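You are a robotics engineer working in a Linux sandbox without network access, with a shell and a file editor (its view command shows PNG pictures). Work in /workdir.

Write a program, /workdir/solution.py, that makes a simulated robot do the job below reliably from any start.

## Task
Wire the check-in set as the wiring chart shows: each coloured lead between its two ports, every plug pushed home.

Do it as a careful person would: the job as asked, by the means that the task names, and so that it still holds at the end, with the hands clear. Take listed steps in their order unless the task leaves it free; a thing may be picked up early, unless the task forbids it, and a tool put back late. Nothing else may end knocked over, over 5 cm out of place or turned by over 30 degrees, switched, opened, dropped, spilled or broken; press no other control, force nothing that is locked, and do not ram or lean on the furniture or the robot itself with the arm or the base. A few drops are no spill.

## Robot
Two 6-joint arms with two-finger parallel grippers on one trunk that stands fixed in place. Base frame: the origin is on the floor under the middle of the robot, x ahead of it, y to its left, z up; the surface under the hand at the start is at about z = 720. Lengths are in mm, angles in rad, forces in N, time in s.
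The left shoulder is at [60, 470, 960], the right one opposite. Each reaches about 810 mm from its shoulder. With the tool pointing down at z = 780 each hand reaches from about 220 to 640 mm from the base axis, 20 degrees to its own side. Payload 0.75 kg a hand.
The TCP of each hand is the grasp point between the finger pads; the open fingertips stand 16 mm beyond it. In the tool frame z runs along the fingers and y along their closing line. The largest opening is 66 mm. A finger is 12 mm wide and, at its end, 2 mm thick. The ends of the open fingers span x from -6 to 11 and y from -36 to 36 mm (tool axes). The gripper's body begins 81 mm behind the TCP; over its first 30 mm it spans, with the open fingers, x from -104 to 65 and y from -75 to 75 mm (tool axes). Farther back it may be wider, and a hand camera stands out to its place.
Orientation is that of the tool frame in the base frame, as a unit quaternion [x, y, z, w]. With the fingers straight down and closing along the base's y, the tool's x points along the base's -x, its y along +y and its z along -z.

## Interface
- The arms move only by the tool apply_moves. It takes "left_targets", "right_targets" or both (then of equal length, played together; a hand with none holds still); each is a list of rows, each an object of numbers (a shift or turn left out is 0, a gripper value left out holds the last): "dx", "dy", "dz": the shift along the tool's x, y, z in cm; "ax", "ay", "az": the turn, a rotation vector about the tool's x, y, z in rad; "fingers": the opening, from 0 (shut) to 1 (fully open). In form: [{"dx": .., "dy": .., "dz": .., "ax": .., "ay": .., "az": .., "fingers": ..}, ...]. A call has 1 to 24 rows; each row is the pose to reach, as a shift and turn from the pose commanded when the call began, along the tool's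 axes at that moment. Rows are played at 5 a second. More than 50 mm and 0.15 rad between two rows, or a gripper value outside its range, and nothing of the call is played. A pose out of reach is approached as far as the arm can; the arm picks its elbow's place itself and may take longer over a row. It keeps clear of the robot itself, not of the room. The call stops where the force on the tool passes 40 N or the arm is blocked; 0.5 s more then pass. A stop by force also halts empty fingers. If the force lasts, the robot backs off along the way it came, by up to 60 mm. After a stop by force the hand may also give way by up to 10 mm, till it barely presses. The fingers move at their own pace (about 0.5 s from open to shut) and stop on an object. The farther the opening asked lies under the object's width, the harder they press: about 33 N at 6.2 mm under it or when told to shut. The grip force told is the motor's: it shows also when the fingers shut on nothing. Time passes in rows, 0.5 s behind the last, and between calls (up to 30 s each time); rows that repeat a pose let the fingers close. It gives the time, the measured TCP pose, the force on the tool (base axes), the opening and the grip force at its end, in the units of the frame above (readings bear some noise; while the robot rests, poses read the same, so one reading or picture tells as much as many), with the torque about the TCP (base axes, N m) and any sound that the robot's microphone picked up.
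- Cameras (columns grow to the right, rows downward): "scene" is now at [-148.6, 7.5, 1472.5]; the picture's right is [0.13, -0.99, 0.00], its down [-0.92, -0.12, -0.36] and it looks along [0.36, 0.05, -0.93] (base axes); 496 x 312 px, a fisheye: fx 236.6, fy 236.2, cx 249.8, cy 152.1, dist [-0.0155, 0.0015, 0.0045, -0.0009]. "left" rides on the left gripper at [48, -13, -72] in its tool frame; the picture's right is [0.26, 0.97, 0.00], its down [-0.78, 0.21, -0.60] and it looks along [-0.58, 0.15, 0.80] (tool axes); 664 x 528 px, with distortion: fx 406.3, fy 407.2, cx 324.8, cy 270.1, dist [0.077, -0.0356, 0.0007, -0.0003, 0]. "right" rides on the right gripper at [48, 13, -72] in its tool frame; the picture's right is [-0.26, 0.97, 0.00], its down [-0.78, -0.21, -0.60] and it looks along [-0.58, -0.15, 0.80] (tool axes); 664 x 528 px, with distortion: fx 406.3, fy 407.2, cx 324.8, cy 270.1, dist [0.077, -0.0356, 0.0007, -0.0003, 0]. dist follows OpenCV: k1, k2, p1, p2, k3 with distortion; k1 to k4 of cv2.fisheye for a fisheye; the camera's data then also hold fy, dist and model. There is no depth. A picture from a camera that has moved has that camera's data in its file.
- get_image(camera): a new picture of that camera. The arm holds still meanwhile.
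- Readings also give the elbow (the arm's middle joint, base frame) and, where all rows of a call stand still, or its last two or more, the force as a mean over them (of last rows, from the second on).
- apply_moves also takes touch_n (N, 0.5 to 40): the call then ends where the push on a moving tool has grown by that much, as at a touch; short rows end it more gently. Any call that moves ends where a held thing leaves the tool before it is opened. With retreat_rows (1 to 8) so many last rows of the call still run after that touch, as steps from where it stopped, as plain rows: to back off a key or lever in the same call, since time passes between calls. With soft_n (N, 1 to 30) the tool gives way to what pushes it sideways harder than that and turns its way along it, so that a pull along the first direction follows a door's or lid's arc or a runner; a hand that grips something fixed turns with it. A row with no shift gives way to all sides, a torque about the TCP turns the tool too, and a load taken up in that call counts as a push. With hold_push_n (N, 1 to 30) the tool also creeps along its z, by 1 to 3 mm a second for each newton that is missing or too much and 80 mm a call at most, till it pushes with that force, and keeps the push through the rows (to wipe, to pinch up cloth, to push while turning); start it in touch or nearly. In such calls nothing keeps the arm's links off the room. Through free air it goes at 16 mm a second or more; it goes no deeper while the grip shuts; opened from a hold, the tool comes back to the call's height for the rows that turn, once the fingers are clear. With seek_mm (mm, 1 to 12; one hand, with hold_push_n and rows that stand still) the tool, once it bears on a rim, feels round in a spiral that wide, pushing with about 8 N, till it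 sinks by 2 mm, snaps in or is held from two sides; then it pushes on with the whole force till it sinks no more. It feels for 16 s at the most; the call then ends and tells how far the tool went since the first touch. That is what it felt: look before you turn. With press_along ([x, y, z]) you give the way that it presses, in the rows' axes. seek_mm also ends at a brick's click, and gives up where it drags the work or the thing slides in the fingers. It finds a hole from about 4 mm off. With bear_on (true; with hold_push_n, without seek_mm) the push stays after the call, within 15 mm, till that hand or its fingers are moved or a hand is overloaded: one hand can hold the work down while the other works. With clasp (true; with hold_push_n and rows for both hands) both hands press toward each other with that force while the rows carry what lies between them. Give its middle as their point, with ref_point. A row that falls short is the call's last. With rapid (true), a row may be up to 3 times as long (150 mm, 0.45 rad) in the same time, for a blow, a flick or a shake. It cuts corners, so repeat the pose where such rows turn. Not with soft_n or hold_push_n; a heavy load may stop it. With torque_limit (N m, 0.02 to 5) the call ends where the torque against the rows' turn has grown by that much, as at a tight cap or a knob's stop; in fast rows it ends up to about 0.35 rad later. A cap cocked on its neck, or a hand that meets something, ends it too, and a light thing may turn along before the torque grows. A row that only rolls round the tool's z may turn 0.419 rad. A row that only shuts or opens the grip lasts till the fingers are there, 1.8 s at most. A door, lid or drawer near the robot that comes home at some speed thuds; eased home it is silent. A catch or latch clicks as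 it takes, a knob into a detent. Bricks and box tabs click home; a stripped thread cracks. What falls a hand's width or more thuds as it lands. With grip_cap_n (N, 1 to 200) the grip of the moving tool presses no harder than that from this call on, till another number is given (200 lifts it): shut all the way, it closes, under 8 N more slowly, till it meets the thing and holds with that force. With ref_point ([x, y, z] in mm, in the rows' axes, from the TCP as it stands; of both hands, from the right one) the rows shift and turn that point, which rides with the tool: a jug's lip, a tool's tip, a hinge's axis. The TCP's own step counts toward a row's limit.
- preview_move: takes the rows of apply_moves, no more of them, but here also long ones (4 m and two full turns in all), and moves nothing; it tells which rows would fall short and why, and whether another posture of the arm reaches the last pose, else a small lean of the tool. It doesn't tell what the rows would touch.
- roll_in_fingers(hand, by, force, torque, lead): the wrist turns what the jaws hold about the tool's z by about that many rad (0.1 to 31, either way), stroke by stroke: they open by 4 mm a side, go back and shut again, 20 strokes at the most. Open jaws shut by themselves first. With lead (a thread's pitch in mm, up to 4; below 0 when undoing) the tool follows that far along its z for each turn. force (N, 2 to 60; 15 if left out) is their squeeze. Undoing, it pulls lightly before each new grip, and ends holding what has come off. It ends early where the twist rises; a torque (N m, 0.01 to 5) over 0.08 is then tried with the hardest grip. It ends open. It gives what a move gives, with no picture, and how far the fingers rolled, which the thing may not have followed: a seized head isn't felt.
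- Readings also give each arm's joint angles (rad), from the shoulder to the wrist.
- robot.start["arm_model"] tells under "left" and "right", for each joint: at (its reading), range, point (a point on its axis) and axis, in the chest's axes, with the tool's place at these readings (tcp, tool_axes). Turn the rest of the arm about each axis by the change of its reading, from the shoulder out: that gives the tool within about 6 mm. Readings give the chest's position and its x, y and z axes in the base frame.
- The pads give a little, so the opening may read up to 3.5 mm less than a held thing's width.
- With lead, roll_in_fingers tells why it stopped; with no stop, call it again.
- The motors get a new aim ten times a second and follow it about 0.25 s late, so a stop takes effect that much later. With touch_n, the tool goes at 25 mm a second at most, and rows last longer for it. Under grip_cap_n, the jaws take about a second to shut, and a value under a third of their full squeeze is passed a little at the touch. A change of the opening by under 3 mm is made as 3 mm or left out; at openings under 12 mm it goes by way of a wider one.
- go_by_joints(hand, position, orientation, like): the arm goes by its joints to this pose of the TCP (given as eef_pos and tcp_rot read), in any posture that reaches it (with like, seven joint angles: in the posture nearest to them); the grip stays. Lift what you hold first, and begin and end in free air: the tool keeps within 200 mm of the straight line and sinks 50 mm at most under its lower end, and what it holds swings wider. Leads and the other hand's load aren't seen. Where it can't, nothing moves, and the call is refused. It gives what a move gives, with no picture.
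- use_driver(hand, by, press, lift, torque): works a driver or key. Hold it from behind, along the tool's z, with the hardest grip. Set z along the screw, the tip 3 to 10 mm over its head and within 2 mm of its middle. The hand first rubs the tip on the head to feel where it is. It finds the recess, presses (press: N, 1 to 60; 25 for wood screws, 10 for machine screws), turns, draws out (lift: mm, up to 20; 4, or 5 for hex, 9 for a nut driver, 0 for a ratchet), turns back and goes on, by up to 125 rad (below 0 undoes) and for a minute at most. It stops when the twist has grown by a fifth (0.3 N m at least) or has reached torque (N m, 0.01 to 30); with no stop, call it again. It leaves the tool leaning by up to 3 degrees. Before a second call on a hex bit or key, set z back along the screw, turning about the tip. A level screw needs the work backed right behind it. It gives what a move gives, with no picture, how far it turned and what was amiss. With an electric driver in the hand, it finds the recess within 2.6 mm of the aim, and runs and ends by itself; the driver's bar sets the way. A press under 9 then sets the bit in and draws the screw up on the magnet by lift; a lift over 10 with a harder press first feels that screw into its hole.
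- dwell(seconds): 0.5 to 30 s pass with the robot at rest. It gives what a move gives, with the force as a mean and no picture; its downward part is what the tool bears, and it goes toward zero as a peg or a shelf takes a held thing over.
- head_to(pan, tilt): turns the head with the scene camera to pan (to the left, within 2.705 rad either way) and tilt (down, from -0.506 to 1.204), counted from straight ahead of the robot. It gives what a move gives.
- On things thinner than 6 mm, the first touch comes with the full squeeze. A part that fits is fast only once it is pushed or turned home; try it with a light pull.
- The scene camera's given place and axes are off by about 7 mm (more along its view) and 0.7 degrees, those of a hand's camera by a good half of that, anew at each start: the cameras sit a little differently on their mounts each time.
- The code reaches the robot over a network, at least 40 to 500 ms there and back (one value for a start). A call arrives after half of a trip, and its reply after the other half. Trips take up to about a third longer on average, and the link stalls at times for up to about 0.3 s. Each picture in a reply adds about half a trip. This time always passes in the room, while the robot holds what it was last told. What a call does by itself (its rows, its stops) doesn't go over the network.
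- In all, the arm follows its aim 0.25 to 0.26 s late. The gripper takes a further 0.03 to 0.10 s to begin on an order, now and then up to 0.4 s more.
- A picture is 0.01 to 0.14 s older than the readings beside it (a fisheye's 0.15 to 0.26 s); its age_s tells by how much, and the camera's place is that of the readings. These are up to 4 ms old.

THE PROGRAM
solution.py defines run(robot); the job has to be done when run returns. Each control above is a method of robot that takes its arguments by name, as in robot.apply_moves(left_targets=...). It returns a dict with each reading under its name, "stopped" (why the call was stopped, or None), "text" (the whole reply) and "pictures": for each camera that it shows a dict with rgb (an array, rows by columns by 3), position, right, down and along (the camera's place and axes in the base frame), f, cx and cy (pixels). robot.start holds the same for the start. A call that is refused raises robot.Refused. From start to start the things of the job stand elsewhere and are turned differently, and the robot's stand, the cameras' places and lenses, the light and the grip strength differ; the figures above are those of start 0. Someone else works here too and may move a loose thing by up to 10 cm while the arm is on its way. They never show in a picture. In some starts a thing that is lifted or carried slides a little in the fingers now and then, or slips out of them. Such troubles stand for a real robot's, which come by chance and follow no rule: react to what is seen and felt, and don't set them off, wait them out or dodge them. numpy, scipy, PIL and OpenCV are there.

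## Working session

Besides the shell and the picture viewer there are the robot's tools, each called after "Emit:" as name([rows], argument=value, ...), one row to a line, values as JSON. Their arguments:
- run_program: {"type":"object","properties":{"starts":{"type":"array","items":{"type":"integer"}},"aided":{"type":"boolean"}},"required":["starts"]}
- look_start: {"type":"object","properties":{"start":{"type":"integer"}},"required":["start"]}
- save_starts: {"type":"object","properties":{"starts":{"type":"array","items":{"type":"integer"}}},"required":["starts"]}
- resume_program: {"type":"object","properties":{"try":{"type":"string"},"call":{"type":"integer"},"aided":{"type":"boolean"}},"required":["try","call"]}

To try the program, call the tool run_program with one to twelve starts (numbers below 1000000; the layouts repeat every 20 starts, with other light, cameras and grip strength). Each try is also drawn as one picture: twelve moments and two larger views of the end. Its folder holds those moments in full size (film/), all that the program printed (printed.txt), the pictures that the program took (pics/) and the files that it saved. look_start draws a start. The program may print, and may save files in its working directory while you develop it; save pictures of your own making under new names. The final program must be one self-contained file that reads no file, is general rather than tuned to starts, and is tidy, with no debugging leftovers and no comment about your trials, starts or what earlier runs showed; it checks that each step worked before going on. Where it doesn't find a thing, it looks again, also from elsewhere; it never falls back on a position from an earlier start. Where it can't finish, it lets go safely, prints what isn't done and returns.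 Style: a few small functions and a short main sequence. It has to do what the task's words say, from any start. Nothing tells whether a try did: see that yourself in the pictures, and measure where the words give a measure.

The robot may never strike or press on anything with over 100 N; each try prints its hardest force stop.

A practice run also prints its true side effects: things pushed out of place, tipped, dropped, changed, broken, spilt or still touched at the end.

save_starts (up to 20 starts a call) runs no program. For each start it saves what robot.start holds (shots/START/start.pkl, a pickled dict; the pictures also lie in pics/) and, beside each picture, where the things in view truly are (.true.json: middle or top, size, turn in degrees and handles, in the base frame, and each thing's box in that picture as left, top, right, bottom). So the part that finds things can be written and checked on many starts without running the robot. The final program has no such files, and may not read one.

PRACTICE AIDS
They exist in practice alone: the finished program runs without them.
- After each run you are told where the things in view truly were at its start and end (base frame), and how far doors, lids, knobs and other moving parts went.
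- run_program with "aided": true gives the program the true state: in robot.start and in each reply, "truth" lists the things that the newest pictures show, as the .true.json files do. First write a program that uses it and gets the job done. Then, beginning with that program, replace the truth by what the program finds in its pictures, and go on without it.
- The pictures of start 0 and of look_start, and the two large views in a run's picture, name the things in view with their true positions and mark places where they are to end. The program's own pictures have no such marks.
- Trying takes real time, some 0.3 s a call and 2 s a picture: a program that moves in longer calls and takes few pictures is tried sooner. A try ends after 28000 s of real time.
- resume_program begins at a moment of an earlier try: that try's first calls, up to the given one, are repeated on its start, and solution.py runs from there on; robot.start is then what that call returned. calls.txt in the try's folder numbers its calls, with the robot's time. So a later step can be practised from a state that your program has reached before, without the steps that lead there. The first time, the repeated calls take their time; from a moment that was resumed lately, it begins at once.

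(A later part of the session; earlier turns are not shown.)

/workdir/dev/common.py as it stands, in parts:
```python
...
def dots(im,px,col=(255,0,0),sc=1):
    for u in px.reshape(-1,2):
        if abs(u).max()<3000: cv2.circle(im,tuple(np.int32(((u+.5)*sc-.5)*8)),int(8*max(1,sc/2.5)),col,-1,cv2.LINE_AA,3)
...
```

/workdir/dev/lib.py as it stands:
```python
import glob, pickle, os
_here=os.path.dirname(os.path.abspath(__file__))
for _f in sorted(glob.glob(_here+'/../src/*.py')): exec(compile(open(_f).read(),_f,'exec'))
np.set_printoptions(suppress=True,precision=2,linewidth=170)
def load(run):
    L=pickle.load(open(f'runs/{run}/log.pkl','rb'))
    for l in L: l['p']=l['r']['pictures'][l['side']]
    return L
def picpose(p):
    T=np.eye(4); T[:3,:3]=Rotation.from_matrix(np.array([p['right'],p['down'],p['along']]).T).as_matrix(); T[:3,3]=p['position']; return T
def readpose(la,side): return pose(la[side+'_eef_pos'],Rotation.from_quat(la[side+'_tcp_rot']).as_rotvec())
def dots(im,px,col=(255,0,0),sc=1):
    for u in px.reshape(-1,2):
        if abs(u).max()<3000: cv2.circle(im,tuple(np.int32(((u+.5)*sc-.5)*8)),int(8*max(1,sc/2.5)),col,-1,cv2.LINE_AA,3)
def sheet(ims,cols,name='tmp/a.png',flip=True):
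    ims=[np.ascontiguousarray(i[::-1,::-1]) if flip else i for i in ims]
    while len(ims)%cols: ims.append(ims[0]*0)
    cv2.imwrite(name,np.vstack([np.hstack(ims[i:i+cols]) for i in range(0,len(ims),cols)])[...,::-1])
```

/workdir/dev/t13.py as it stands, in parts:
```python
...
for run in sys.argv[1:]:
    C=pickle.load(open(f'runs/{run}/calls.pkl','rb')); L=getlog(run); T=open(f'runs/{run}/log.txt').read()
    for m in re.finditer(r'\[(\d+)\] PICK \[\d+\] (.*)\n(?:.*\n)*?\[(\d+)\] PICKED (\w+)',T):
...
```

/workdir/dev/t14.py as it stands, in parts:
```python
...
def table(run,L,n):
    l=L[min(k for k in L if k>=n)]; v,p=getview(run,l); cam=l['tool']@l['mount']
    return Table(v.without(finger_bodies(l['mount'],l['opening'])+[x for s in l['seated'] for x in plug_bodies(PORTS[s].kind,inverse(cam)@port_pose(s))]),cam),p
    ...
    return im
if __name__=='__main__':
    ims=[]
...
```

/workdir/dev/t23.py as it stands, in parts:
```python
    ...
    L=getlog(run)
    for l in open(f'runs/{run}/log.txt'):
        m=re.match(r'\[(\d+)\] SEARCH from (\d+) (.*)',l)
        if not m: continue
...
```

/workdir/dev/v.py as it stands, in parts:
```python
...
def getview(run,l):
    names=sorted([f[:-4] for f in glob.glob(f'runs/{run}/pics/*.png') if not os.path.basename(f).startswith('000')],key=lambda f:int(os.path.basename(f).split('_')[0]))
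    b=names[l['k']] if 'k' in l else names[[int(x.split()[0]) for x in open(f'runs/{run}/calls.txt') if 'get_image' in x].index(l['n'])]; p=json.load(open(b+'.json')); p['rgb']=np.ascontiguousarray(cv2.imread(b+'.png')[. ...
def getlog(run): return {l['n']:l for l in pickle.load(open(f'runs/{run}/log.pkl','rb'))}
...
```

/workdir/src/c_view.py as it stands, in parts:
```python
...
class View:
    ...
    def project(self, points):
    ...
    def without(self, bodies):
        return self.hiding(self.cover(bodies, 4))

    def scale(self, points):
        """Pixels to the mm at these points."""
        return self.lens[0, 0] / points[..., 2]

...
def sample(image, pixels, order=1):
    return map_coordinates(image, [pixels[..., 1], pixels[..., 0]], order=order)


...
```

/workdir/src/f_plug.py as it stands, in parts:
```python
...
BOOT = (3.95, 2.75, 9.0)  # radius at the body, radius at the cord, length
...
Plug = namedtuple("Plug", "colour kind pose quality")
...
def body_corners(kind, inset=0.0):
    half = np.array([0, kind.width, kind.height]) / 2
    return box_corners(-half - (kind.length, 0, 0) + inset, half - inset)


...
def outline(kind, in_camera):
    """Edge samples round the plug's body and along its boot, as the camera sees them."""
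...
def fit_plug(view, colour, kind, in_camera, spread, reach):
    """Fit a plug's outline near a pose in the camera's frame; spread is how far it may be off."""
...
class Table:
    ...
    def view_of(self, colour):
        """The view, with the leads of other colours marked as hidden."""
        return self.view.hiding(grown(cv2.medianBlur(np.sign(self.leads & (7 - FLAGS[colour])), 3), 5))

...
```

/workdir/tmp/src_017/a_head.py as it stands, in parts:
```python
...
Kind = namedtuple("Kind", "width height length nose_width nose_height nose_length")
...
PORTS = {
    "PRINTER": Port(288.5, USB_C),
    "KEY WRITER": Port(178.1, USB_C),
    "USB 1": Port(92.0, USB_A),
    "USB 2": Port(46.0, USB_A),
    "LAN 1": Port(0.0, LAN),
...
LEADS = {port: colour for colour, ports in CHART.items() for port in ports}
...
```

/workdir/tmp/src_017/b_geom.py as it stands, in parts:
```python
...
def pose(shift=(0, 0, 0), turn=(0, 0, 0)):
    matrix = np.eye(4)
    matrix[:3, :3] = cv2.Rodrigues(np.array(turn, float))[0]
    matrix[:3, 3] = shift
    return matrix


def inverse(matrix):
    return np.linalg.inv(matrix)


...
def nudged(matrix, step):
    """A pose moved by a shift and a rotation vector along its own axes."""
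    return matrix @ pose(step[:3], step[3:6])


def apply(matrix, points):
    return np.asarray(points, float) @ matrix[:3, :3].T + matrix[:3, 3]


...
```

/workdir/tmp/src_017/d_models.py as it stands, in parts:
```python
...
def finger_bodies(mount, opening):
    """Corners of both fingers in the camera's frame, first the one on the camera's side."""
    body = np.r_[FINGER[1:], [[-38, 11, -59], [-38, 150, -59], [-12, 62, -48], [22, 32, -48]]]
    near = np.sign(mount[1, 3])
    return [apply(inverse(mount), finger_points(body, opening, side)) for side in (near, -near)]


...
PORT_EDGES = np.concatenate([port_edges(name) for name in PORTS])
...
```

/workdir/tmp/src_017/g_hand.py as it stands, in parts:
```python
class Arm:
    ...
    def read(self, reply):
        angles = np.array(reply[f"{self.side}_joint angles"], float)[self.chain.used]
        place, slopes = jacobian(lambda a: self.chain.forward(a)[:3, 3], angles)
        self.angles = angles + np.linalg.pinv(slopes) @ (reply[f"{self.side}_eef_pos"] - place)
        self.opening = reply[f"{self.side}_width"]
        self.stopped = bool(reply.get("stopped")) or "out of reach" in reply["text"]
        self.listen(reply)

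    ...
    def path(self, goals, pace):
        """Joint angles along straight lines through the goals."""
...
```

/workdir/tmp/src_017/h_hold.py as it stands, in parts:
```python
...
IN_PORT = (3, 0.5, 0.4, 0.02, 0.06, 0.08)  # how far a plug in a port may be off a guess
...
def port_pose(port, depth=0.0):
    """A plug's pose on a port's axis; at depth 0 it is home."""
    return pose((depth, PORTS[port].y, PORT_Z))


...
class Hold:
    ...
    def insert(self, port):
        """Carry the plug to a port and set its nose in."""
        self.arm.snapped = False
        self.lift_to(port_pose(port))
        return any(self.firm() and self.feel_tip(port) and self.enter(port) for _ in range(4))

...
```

View /workdir/tmp/a.png

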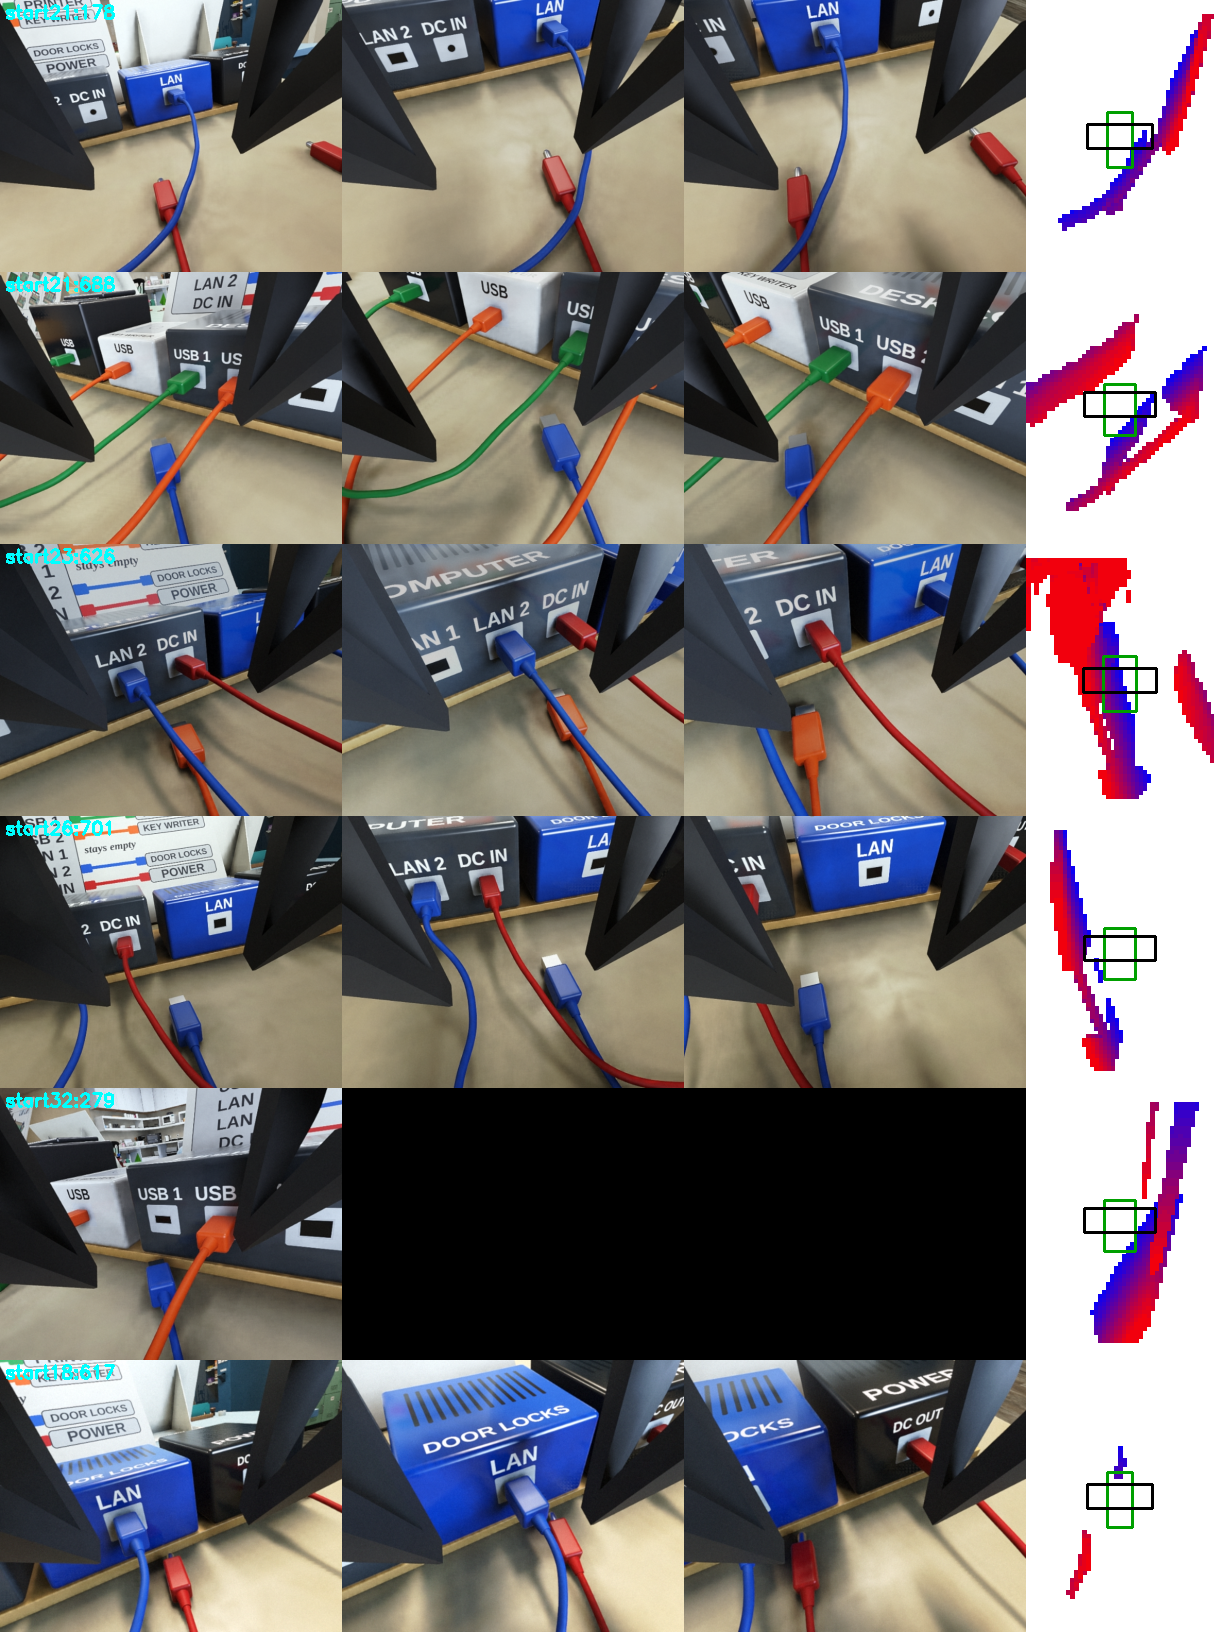

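```bash
cd /workdir && cat > dev/t25.py <<'EOF'
import sys,re,time; sys.path.insert(0,'dev')
from v import *
from t14 import table
CORD=2.7
def misfit(t,colour):
    mask=t.masks['orange' if colour=='red' else colour]; clear=t.view_of(colour).clear
    outside=cv2.distanceTransform(1-mask,cv2.DIST_L2,5)-cv2.distanceTransform(mask,cv2.DIST_L2,5)
    def f(points):
        c=apply(t.to_camera,points); px=t.view.project(c)
        off=sample(outside,px)/t.view.scale(c)+CORD
        return np.where(sample(clear,px,0),np.minimum(off**2,25),6)
    return f
def trace(port,tables,steps=20):
    F=[misfit(t,LEADS[port]) for t in tables]
    paths=apply(port_pose(port),[[(-PORTS[port].kind.length-BOOT[2],0,0)]]); heading=np.zeros((1,2)); cost=np.zeros(1)
    turns=0.07*np.mgrid[-4:5,-2:3].reshape(2,-1).T
    for _ in range(steps):
        parent=np.repeat(np.arange(len(paths)),len(turns)); turn=np.tile(turns,(len(paths),1))
        heading=heading[parent]+turn; yaw,dip=heading.T
        points=paths[parent,-1]+7*np.c_[-np.cos(dip)*np.cos(yaw),np.cos(dip)*np.sin(yaw),-np.sin(dip)]
        cost=cost[parent]+sum(f(points) for f in F)+(turn**2)@(150,300)+100*np.maximum(CORD-1-points[:,2],0)+20*np.maximum(-dip,0)
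        order=cost.argsort(); keep=order[np.sort(np.unique(np.c_[points/1.5,heading/0.14][order].round(),axis=0,return_index=True)[1])[:200]]
        paths=np.concatenate([paths[parent[keep]],points[keep,None]],axis=1); heading,cost=heading[keep],cost[keep]
    return paths[0]
if __name__=='__main__':
    ims=[]
    for spec in sys.argv[1:]:
        run,n=spec.split(':'); n=int(n); L=getlog(run); ns=[k for k in L if k>n]
        end=next(k for k in ns if 'cords' in L[k]); ns=[k for k in ns if k<=end][:3]; l=L[end]
        a=[int(m[2]) for m in (re.match(r'\[(\d+)\] SEARCH from (\d+)',x) for x in open(f'runs/{run}/log.txt')) if m and abs(int(m[1])-n)<3][0]
        S=[table(run,L,k) for k in L if a<k<=n]; V=[table(run,L,k) for k in ns]; y=l['plug'][2][1,3]
        ports=[p for p in l['seated'] if abs(PORTS[p].y-y)<110]; t0=time.time()
        legs=[[trace(p,[t for t,_ in T]) for p in ports] for T in (S,V,S+V)]; print(spec,len(S),ports,round(time.time()-t0,1))
        for g in legs[2]: print('   z',g[::2,2].round(),'x',g[::4,0].round())
        row=[]
        for t,p in V:
            im=p['rgb'].copy()
            for G,c in zip(legs,((255,255,0),(255,0,255),(255,255,255))):
                for g in G: dots(im,t.view.project(apply(t.to_camera,g)),c,1) if 0 else [cv2.circle(im,tuple(np.int32(u)),4,c,-1) for u in t.view.project(apply(t.to_camera,g)).clip(-999,999)]
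            row.append(cv2.resize(im[::-1,::-1],(342,272),interpolation=cv2.INTER_AREA))
        row+=[row[0]*0]*(3-len(row)); im=np.full((272,400,3),90,np.uint8)
        for G,c in zip(legs,((255,255,0),(255,0,255),(255,255,255))):
            for g in G:
                cv2.polylines(im,[np.int32(np.c_[130+(y-g[:,1])*1.4,-g[:,0]*1.4])],False,c,1); cv2.polylines(im,[np.int32(np.c_[390-g[:,2]*2.8,-g[:,0]*1.4])],False,c,1)
        k=Kind(*l['plug'][1]); q=apply(l['plug'][2],body_corners(k)); cv2.fillConvexPoly(im,cv2.convexHull(np.int32(np.c_[130+(y-q[:,1])*1.4,-q[:,0]*1.4])),(0,200,0))
        ims.append(np.hstack(row+[im]))
    sheet(ims,1,flip=False)
EOF
python3 dev/t25.py 017_start21:178 017_start21:688 017_start23:626 017_start26:701 017_start32:279 017_start18:617
```

```text
017_start21:178 14 ['DOOR LOCKS'] 0.8
   z [41. 41. 39. 35. 31. 28. 25. 22. 19. 16. 13.] x [ -35.  -62.  -88. -114. -137. -157.]
017_start21:688 3 ['KEY WRITER', 'USB 1', 'USB 2'] 1.8
   z [41. 39. 36. 32. 28. 24. 20. 16. 12.  8.  3.] x [ -35.  -62.  -89. -116. -143. -167.]
   z [41. 41. 38. 35. 32. 29. 26. 22. 18. 14. 11.] x [ -37.  -64.  -91. -118. -140. -158.]
   z [41. 41. 38. 35. 32. 29. 25. 22. 18. 14. 11.] x [ -37.  -65.  -92. -119. -145. -168.]
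017_start23:626 18 ['DC IN'] 0.9
   z [41. 39. 36. 33. 30. 27. 24. 21. 18. 16. 14.] x [ -37.  -64.  -91. -117. -140. -155.]
017_start26:701 18 ['DC IN'] 0.9
   z [41. 39. 36. 32. 28. 24. 20. 16. 12.  9.  5.] x [ -37.  -64.  -90. -115. -138. -151.]
017_start32:279 7 ['USB 2', 'KEY WRITER'] 1.3
   z [41. 39. 36. 33. 30. 27. 24. 21. 17. 12.  7.] x [ -37.  -64.  -92. -119. -145. -168.]
   z [41. 39. 35. 31. 28. 25. 22. 19. 16. 13. 10.] x [ -35.  -62.  -89. -117. -144. -167.]
017_start18:617 2 ['DOOR LOCKS', 'POWER'] 1.2
   z [41. 39. 36. 33. 30. 27. 24. 22. 20. 19. 18.] x [ -35.  -61.  -82.  -99. -113. -127.]
   z [41. 41. 41. 41. 41. 41. 41. 41. 41. 41. 41.] x [ -37.  -65.  -93. -120. -147. -172.]
```

View /workdir/tmp/a.png

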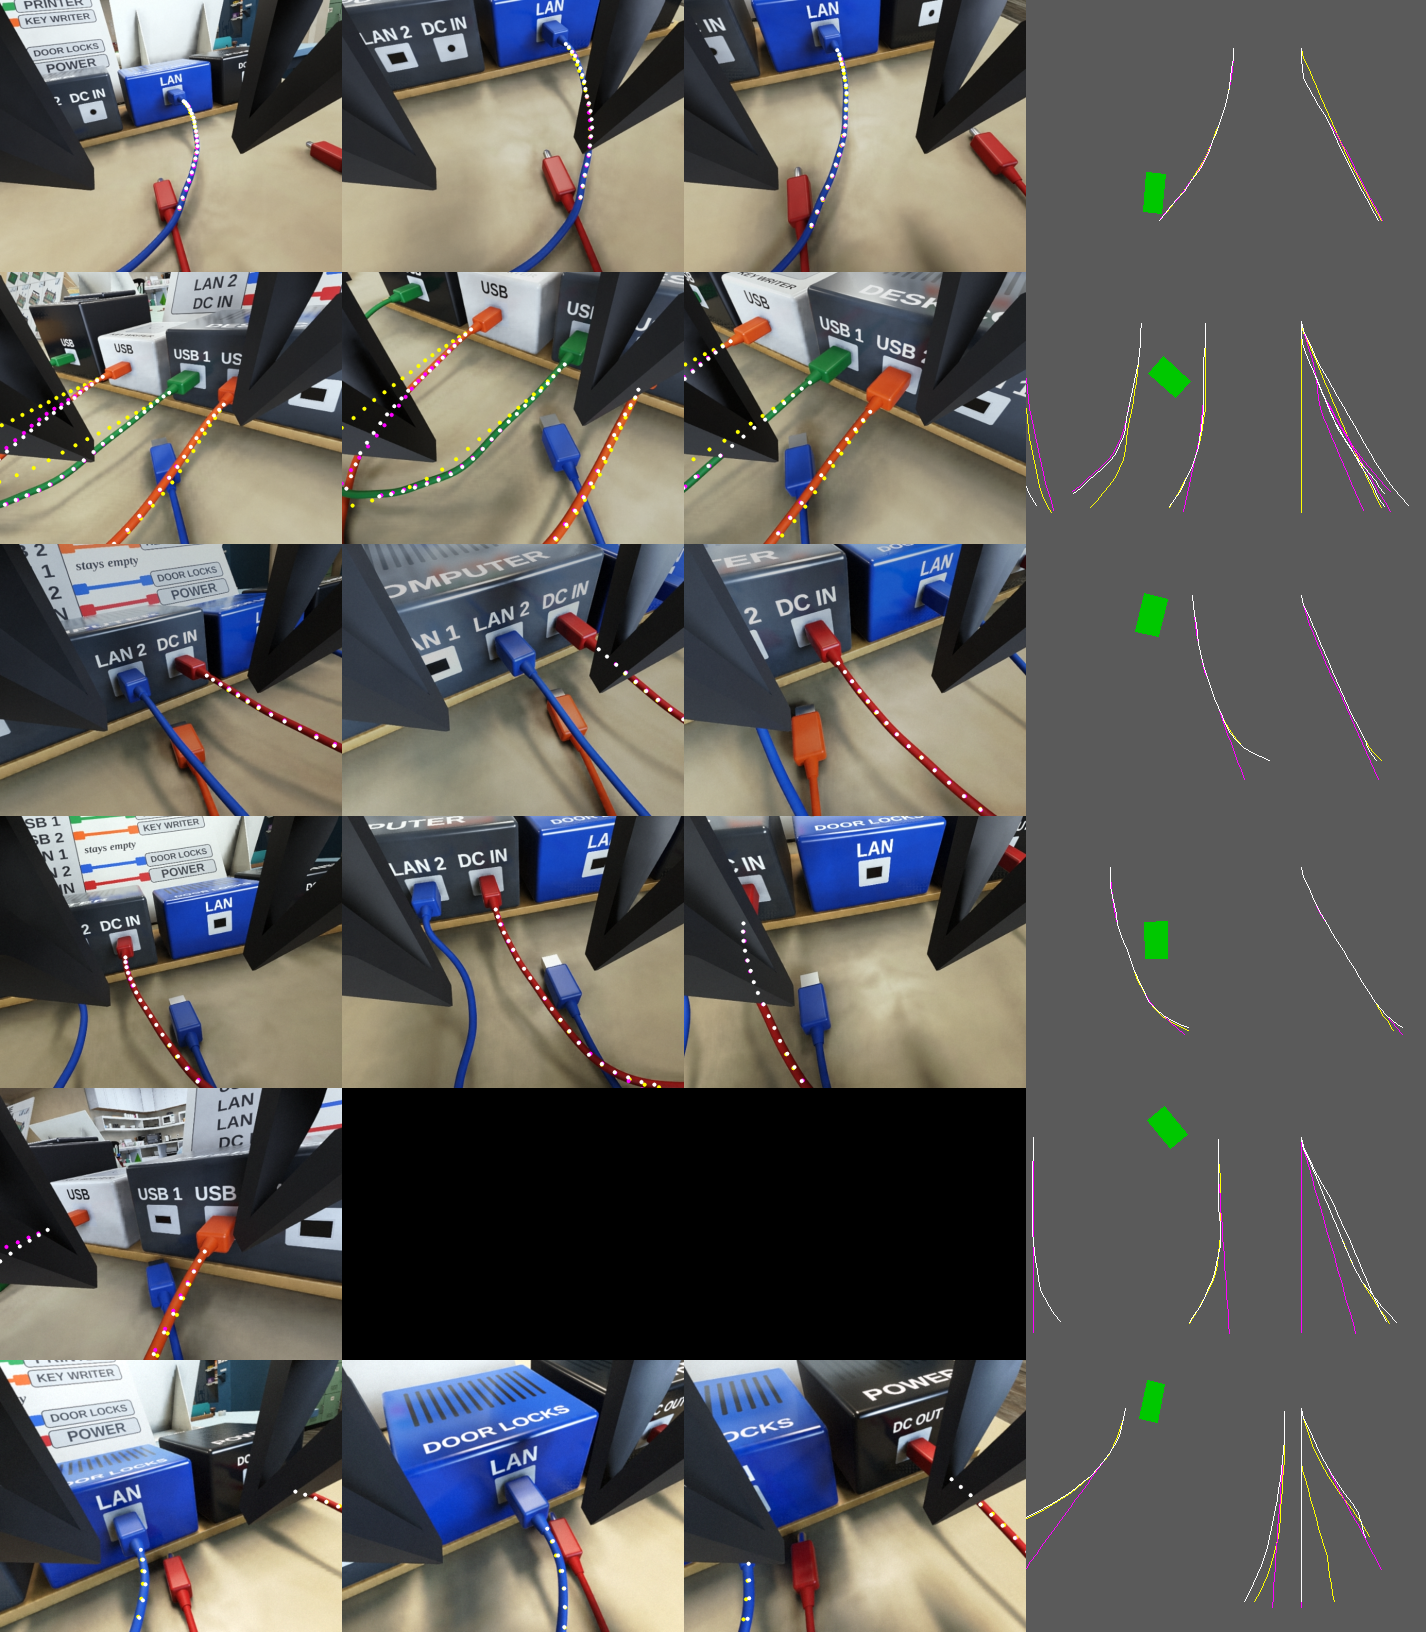

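```bash
cd /workdir && cat > dev/t26.py <<'EOF'
import sys,re; sys.path.insert(0,'dev')
from v import *
def finger_room(tool,opening,points):
    x,y,z=apply(inverse(tool),points[:,:3]).T; up=16-z
    return (np.max([-up,x-10-0.19*up,-0.6-0.14*up-x,abs(y)-opening/2-2-0.43*up],axis=0)-points[:,3]).min(initial=99)
for run in sys.argv[1:]:
    L=getlog(run); C=pickle.load(open(f'runs/{run}/calls.pkl','rb')); T=open(f'runs/{run}/log.txt').read().split('\n')
    pops=[int(l[1:l.index(']')]) for l in T if 'pop' in l]
    P=[(int(l[1:l.index(']')]),l) for l in T if re.match(r'\[\d+\] PICK(ED)? ',l)]
    for (a,la),(b,lb) in zip(P[::2],P[1::2]):
        seated=L[min(k for k in L if k>a)]['seated']; out=[]
        for c in C:
            if not a<c['n']<=b: continue
            l=L[min((k for k in L if k>=c['n']),default=max(L))]
            r={p:finger_room(c['tool'],l['opening'],np.array([(-x,PORTS[p].y,41,8 if x<20 else 4) for x in range(0,38,3)])) for p in seated}
            if r and min(r.values())<4: out.append(f"{c['n']}:{min(r,key=r.get)[:5]} {min(r.values()):.0f}{'S'*bool(c['stopped'])}")
        if out or any(a<p<=b+5 for p in pops): print(run[4:],la[:50],lb[:24],'POP' if any(a<p<=b+5 for p in pops) else '',[p for p in pops if a<p<=b+5],out)
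    if pops: print(run,'pops',pops)
EOF
python3 dev/t26.py $(ls runs | grep -E '^01[67]'); grep -h pop runs/017_start{18,32}/log.txt | cut -c1-250
```

```text
start11 [504] PICK [504] r20 bLAN [-29, -186, -6] [509] PICKED False 60.1   [] ['505:DC IN 2', '507:DC IN 1S']
start6 [832] PICK [832] l35 gA [-16, 253, 31] [854] PICKED True 15.8 (  [] ['837:KEY W 3']
start7 [844] PICK [844] r30 bLAN [-14, 56, 1] [862] PICKED False 29.5   [] ['849:USB 2 -2', '850:USB 2 -11', '851:USB 2 -12', '852:USB 2 -12', '854:USB 2 -14', '856:USB 2 -14', '858:USB 2 -14S', '860:USB 2 -14', '861:USB 2 -14']
start7 [882] PICK [882] r30 bLAN [-28, 90, 42] [900] PICKED True 15.0 ( POP [892] ['888:USB 1 -7', '889:USB 1 -5', '890:USB 1 -5', '892:USB 2 -7', '894:USB 2 -7', '896:USB 2 -5', '898:USB 2 -3']
016_start7 pops [892]
start17 [718] PICK [718] r30 bLAN [32, -60, -3] [725] PICKED False 65.1   [] ['720:DC IN 3', '724:DC IN 1']
start18 [573] PICK [573] r30 rDC [-15, -212, -12] [591] PICKED False 27.0   [] ['580:DOOR  0S', '581:DOOR  0S', '583:DOOR  1S', '585:DOOR  1S', '587:DOOR  1S', '589:DOOR  0', '590:DOOR  -0']
start18 [595] PICK [595] r30 rDC [-15, -213, -12] [613] PICKED False 27.0   [] ['602:DOOR  3S', '603:DOOR  3S', '605:DOOR  3S', '607:DOOR  3S', '609:DOOR  3S', '611:DOOR  1', '612:DOOR  1']
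start18 [617] PICK [617] r30 rDC [-15, -213, -12] [637] PICKED False 27.0   [] ['626:DOOR  -3S', '627:DOOR  -3S', '629:DOOR  -4S', '631:DOOR  -4S', '633:DOOR  -4S', '635:DOOR  -4', '636:DOOR  -5']
start18 [643] PICK [643] r30 rDC [-16, -212, -12] [665] PICKED True 11.9 ( POP [654] ['652:DOOR  -3S', '653:DOOR  -10', '654:DOOR  -6', '656:DOOR  -8S', '658:DOOR  -10S', '660:DOOR  -10', '662:DOOR  -11S', '663:DOOR  -11', '664:DOOR  -2']
017_start18 pops [654]
start28 [730] PICK [730] r30 oA [-15, -78, -34] [737] PICKED False 66.0   [] ['736:DC IN 0']
start28 [745] PICK [745] r30 oA [-15, -78, -34] [752] PICKED False 66.0   [] ['751:DC IN 4']
start28 [760] PICK [760] r30 oA [-15, -78, -34] [767] PICKED False 66.0   [] ['766:DC IN 2']
start28 [771] PICK [771] r30 oA [-15, -78, -34] [778] PICKED False 66.0   [] ['777:DC IN 1']
start28 [801] PICK [801] r30 oA [-15, -78, -34] [808] PICKED False 66.0   [] ['807:DC IN 1']
start28 [816] PICK [816] r30 oA [-15, -78, -34] [823] PICKED False 66.0   [] ['822:DC IN 4']
start28 [831] PICK [831] r30 oA [-15, -78, -34] [838] PICKED False 66.0   [] ['837:DC IN 2']
start28 [842] PICK [842] r30 oA [-15, -78, -34] [849] PICKED False 66.0   [] ['848:DC IN 3']
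start28 [857] PICK [857] r30 oA [-15, -78, -34] [864] PICKED False 66.0   [] ['863:DC IN 2']
start28 [872] PICK [872] r30 oA [-15, -78, -34] [879] PICKED False 66.0   [] ['878:DC IN 2']
start28 [887] PICK [887] r30 oA [-15, -78, -34] [894] PICKED False 66.0   [] ['893:DC IN 4']
start28 [902] PICK [902] r30 oA [-15, -78, -34] [909] PICKED False 66.0   [] ['908:DC IN 3']
start28 [913] PICK [913] r30 oA [-15, -78, -34] [920] PICKED False 66.0   [] ['919:DC IN 2']
start28 [928] PICK [928] r30 oA [-15, -78, -34] [935] PICKED False 66.0   [] ['934:DC IN 2']
start28 [943] PICK [943] r30 oA [-15, -78, -34] [950] PICKED False 66.0   [] ['949:DC IN 2']
start28 [969] PICK [969] r30 oA [-15, -78, -34] [976] PICKED False 66.0   [] ['975:DC IN 3']
start28 [984] PICK [984] r30 oA [-15, -78, -34] [991] PICKED False 66.0   [] ['990:DC IN 2']
start28 [999] PICK [999] r30 oA [-15, -78, -34] [1006] PICKED False 66.0  [] ['1005:DC IN 3']
start28 [1014] PICK [1014] r30 oA [-15, -78, -34] [1021] PICKED False 66.0  [] ['1020:DC IN 3']
start28 [1025] PICK [1025] r30 oA [-15, -78, -34] [1032] PICKED False 66.0  [] ['1031:DC IN 3']
start32 [279] PICK [279] r35 bLAN [-18, 91, 41] [296] PICKED False 30.0   [] ['281:USB 2 -1', '284:USB 2 3', '285:USB 2 3', '286:USB 2 3', '288:USB 2 2', '290:USB 2 2', '292:USB 2 1', '294:USB 2 -15', '295:USB 2 -11']
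start32 [312] PICK [312] r35 bLAN [-21, 86, 42] [329] PICKED False 30.0   [] ['317:USB 2 2', '318:USB 2 1', '319:USB 2 1', '321:USB 2 -3', '323:USB 2 -4', '325:USB 2 -4', '327:USB 2 -17', '328:USB 2 -15']
start32 [359] PICK [359] r35 bLAN [-21, 86, 43] [374] PICKED True 14.8 ( POP [368] ['364:USB 2 -3', '365:USB 2 -3', '366:USB 2 -5', '368:USB 2 -16', '370:USB 2 -17', '372:USB 2 -16', '373:USB 2 -11']
017_start32 pops [368]
[654]    REPLY heard: pop
[368]    REPLY heard: pop
```

```bash
cd /workdir && cat > dev/t27.py <<'EOF'
import sys,re; sys.path.insert(0,'dev')
from v import *
bad=[];Q=[];ims=[]
for run in sys.argv[1:]:
    L=getlog(run)
    for line in open(f'runs/{run}/log.txt'):
        m=re.match(r'\[(\d+)\] MEASURE (\D+\d? ?\w*?) (None|\[)',line)
        if not m: continue
        n=int(m[1]); port=m[2].strip(); l=L[n]; v,p=getview(run,l); cam=l['tool']@l['mount']; v=v.without(finger_bodies(l['mount'],l['opening'])); colour,kind=LEADS[port],PORTS[port].kind; P=[]
        for depth,droop in ((0,0),(-4,0),(-4,-0.15)):
            g=port_pose(port,depth)@pose(turn=(0,droop,0)); f=fit_plug(v,colour,kind,inverse(cam)@g,IN_PORT,12); P.append(Plug(colour,kind,nudged(g,f.step),f.matched.mean()))
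        b=max(P,key=lambda p:p.quality); Q.append((b.quality,b.pose[0,3]))
        if b.quality<0.6 or abs(b.pose[0,3])>1.5:
            print(run[4:],n,port,round(b.quality,2),round(b.pose[0,3],1),'m',l['m'],'was',line[line.index(port)+len(port):].strip()[:12])
            if b.quality>0.25:
                im=p['rgb'].copy(); k=inverse(cam)@b.pose; dots(im,v.project(apply(k,outline(kind,k)[:,0])),(255,255,0),1); near=apply(inverse(cam),PORT_EDGES[:,0]); dots(im,v.project(near[near[:,2]>30]),(255,0,255),1)
                im=np.ascontiguousarray(cv2.getRectSubPix(im,(400,260),tuple(v.project(k[:3,3])))[::-1,::-1]); cv2.putText(im,f"{run[9:]}:{n}",(5,18),0,.6,(0,255,255),2); ims.append(im)
Q=np.array(Q); print(len(Q),np.percentile(Q[:,0],[5,25,50]),np.percentile(Q[Q[:,0]>.5,1],[2,10,50,90,98])); sheet(ims[:16],4,flip=False)
EOF
python3 dev/t27.py $(ls runs | grep -E '^017') | grep -v -E "start2[67] .* 0\.[012]"
```

```text
start17 638 LAN 2 0.74 -3.7 m 61 was [-3.7 -0.2  
start17 656 LAN 2 0.54 -3.3 m 65 was [-3.3 -0.4  
start17 673 LAN 2 0.67 -4.7 m 70 was [-4.7 -0.1 -
start18 495 KEY WRITER 0.72 -1.8 m 0 was [-1.8  0.1 -Traceback (most recent call last):
  File "/workdir/dev/t27.py", line 9, in <module>
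    n=int(m[1]); port=m[2].strip(); l=L[n]; v,p=getview(run,l); cam=l['tool']@l['mount']; v=v.without(finger_bodies(l['mount'],l['opening'])); colour,kind=LEADS[port],PORTS[port].kind; P=[]
                                                                                                                                                           ~~~~~^^^^^^
KeyError: 'DOOR LOCKS None'
```

View /workdir/tmp/a.png

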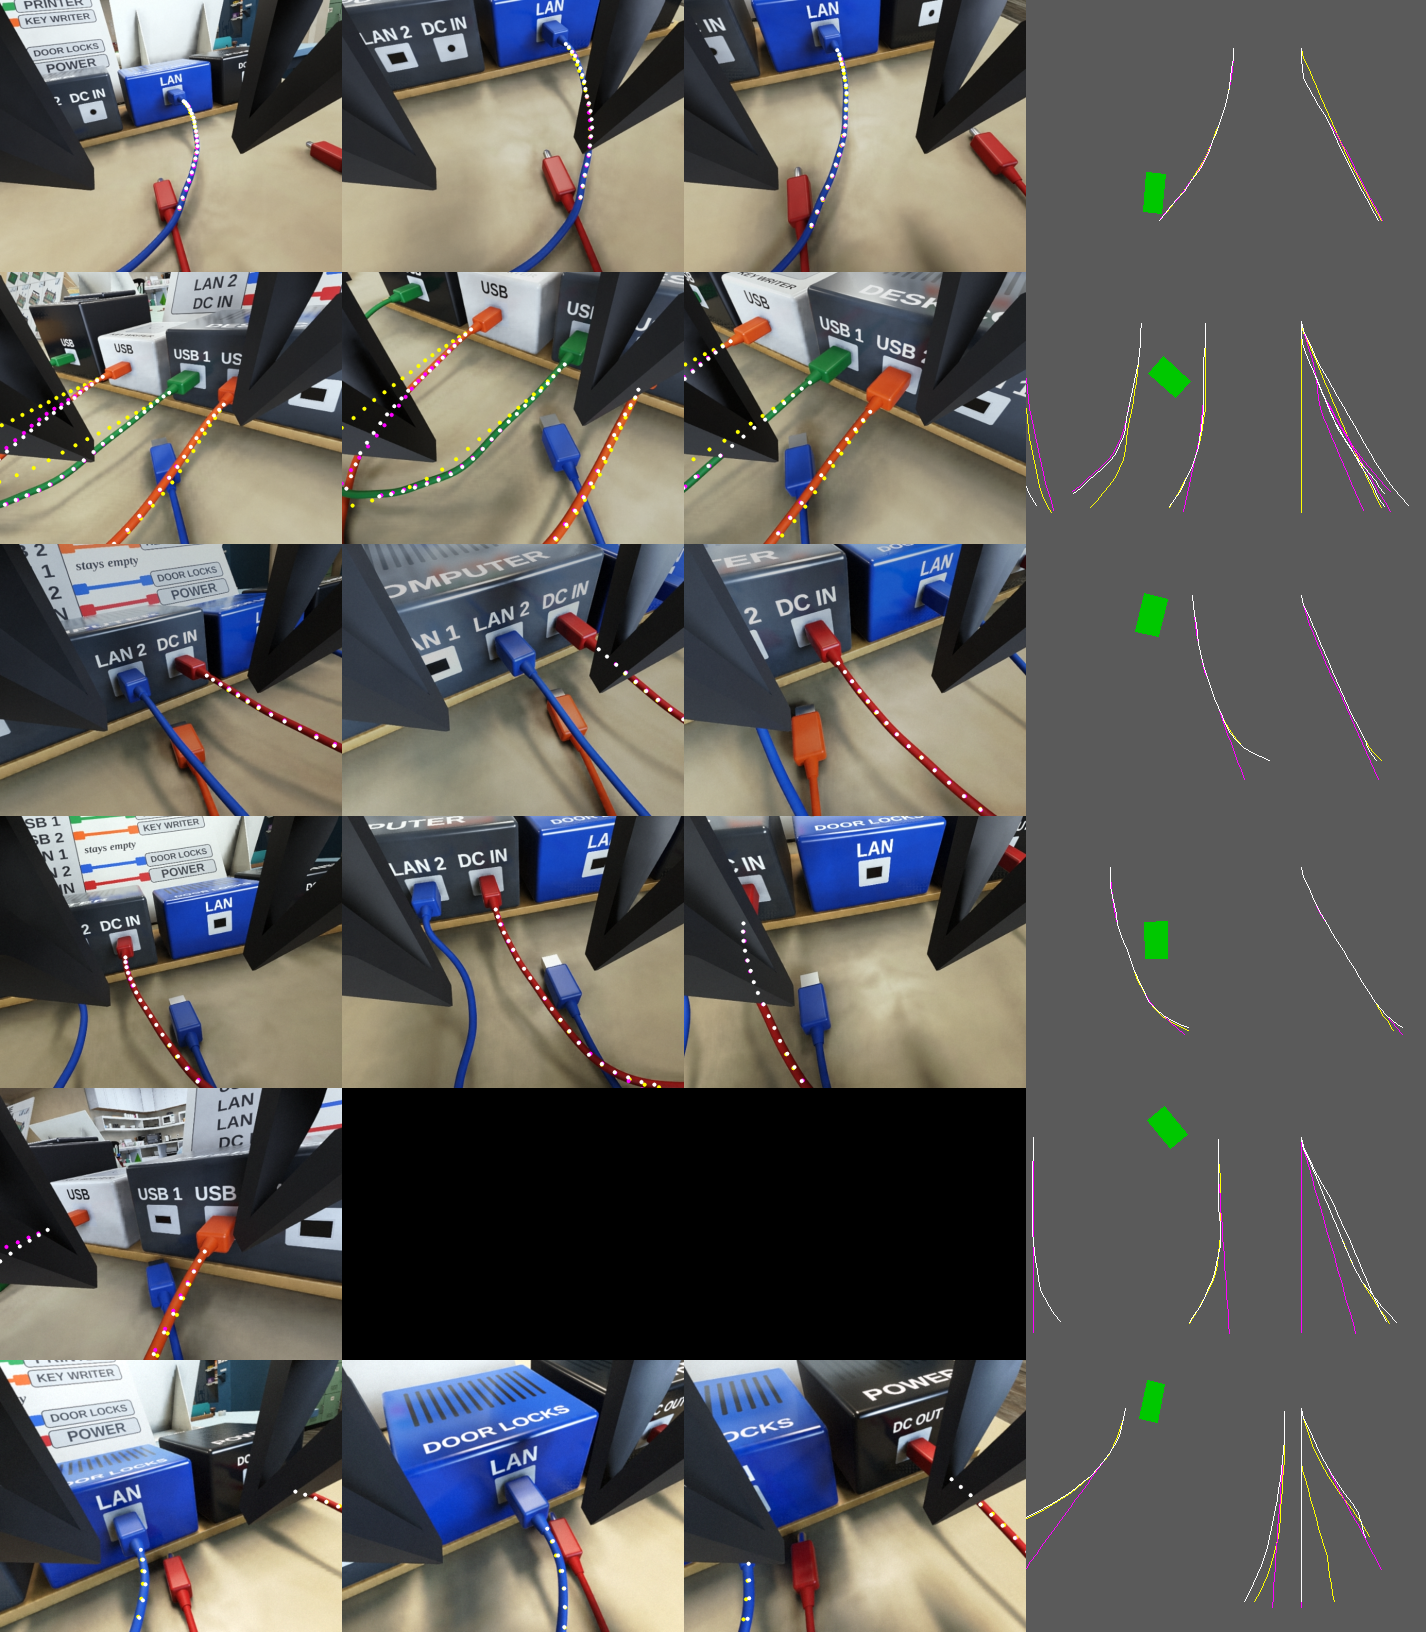

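```bash
cd /workdir && sed -i 's/MEASURE (\\D+\\d? ?\\w\*?) (None/MEASURE ([A-Z 12]+) (None/' dev/t27.py && python3 dev/t27.py $(ls runs | grep -E '^017') | grep -v -E "start2[67] .* 0\.[012]"
```

```text
start17 638 LAN 2 0.74 -3.7 m 61 was [-3.7 -0.2  
start17 656 LAN 2 0.54 -3.3 m 65 was [-3.3 -0.4  
start17 673 LAN 2 0.67 -4.7 m 70 was [-4.7 -0.1 -
start18 495 KEY WRITER 0.72 -1.8 m 0 was [-1.8  0.1 -
start18 720 DOOR LOCKS 0.07 -2.2 m 14 was None None
start19 584 LAN 2 0.58 -0.4 m 59 was [-0.4 -0.2  
start19 660 LAN 2 0.52 -0.4 m 57 was [-0.4 -0.2  
start23 586 LAN 2 0.5 0.7 m 67 was None None
start23 1077 LAN 2 0.56 -3.4 m 65 was [-3.4 -0.  -
start26 447 LAN 2 0.48 0.7 m 92 was None None
start26 811 LAN 2 0.54 -0.1 m 65 was [-0.1  0.   
start32 729 USB 2 0.29 -3.0 m 85 was None None
start32 818 POWER 0.61 -3.3 m 31 was [-3.3  0.2 -
start33 264 LAN 2 0.41 0.3 m 86 was None None
start33 474 DC IN 0.48 -0.4 m 37 was None None
start33 814 DC IN 0.56 -0.6 m 41 was [-0.6  0.3  
start33 820 DOOR LOCKS 0.52 -0.2 m 11 was [-0.2  0.3  
start33 828 USB 1 0.57 -0.2 m 42 was [-0.2 -0.2 -
215 [0.17 0.7  0.8 ] [-3.27 -0.73 -0.21  0.26  0.55]
```

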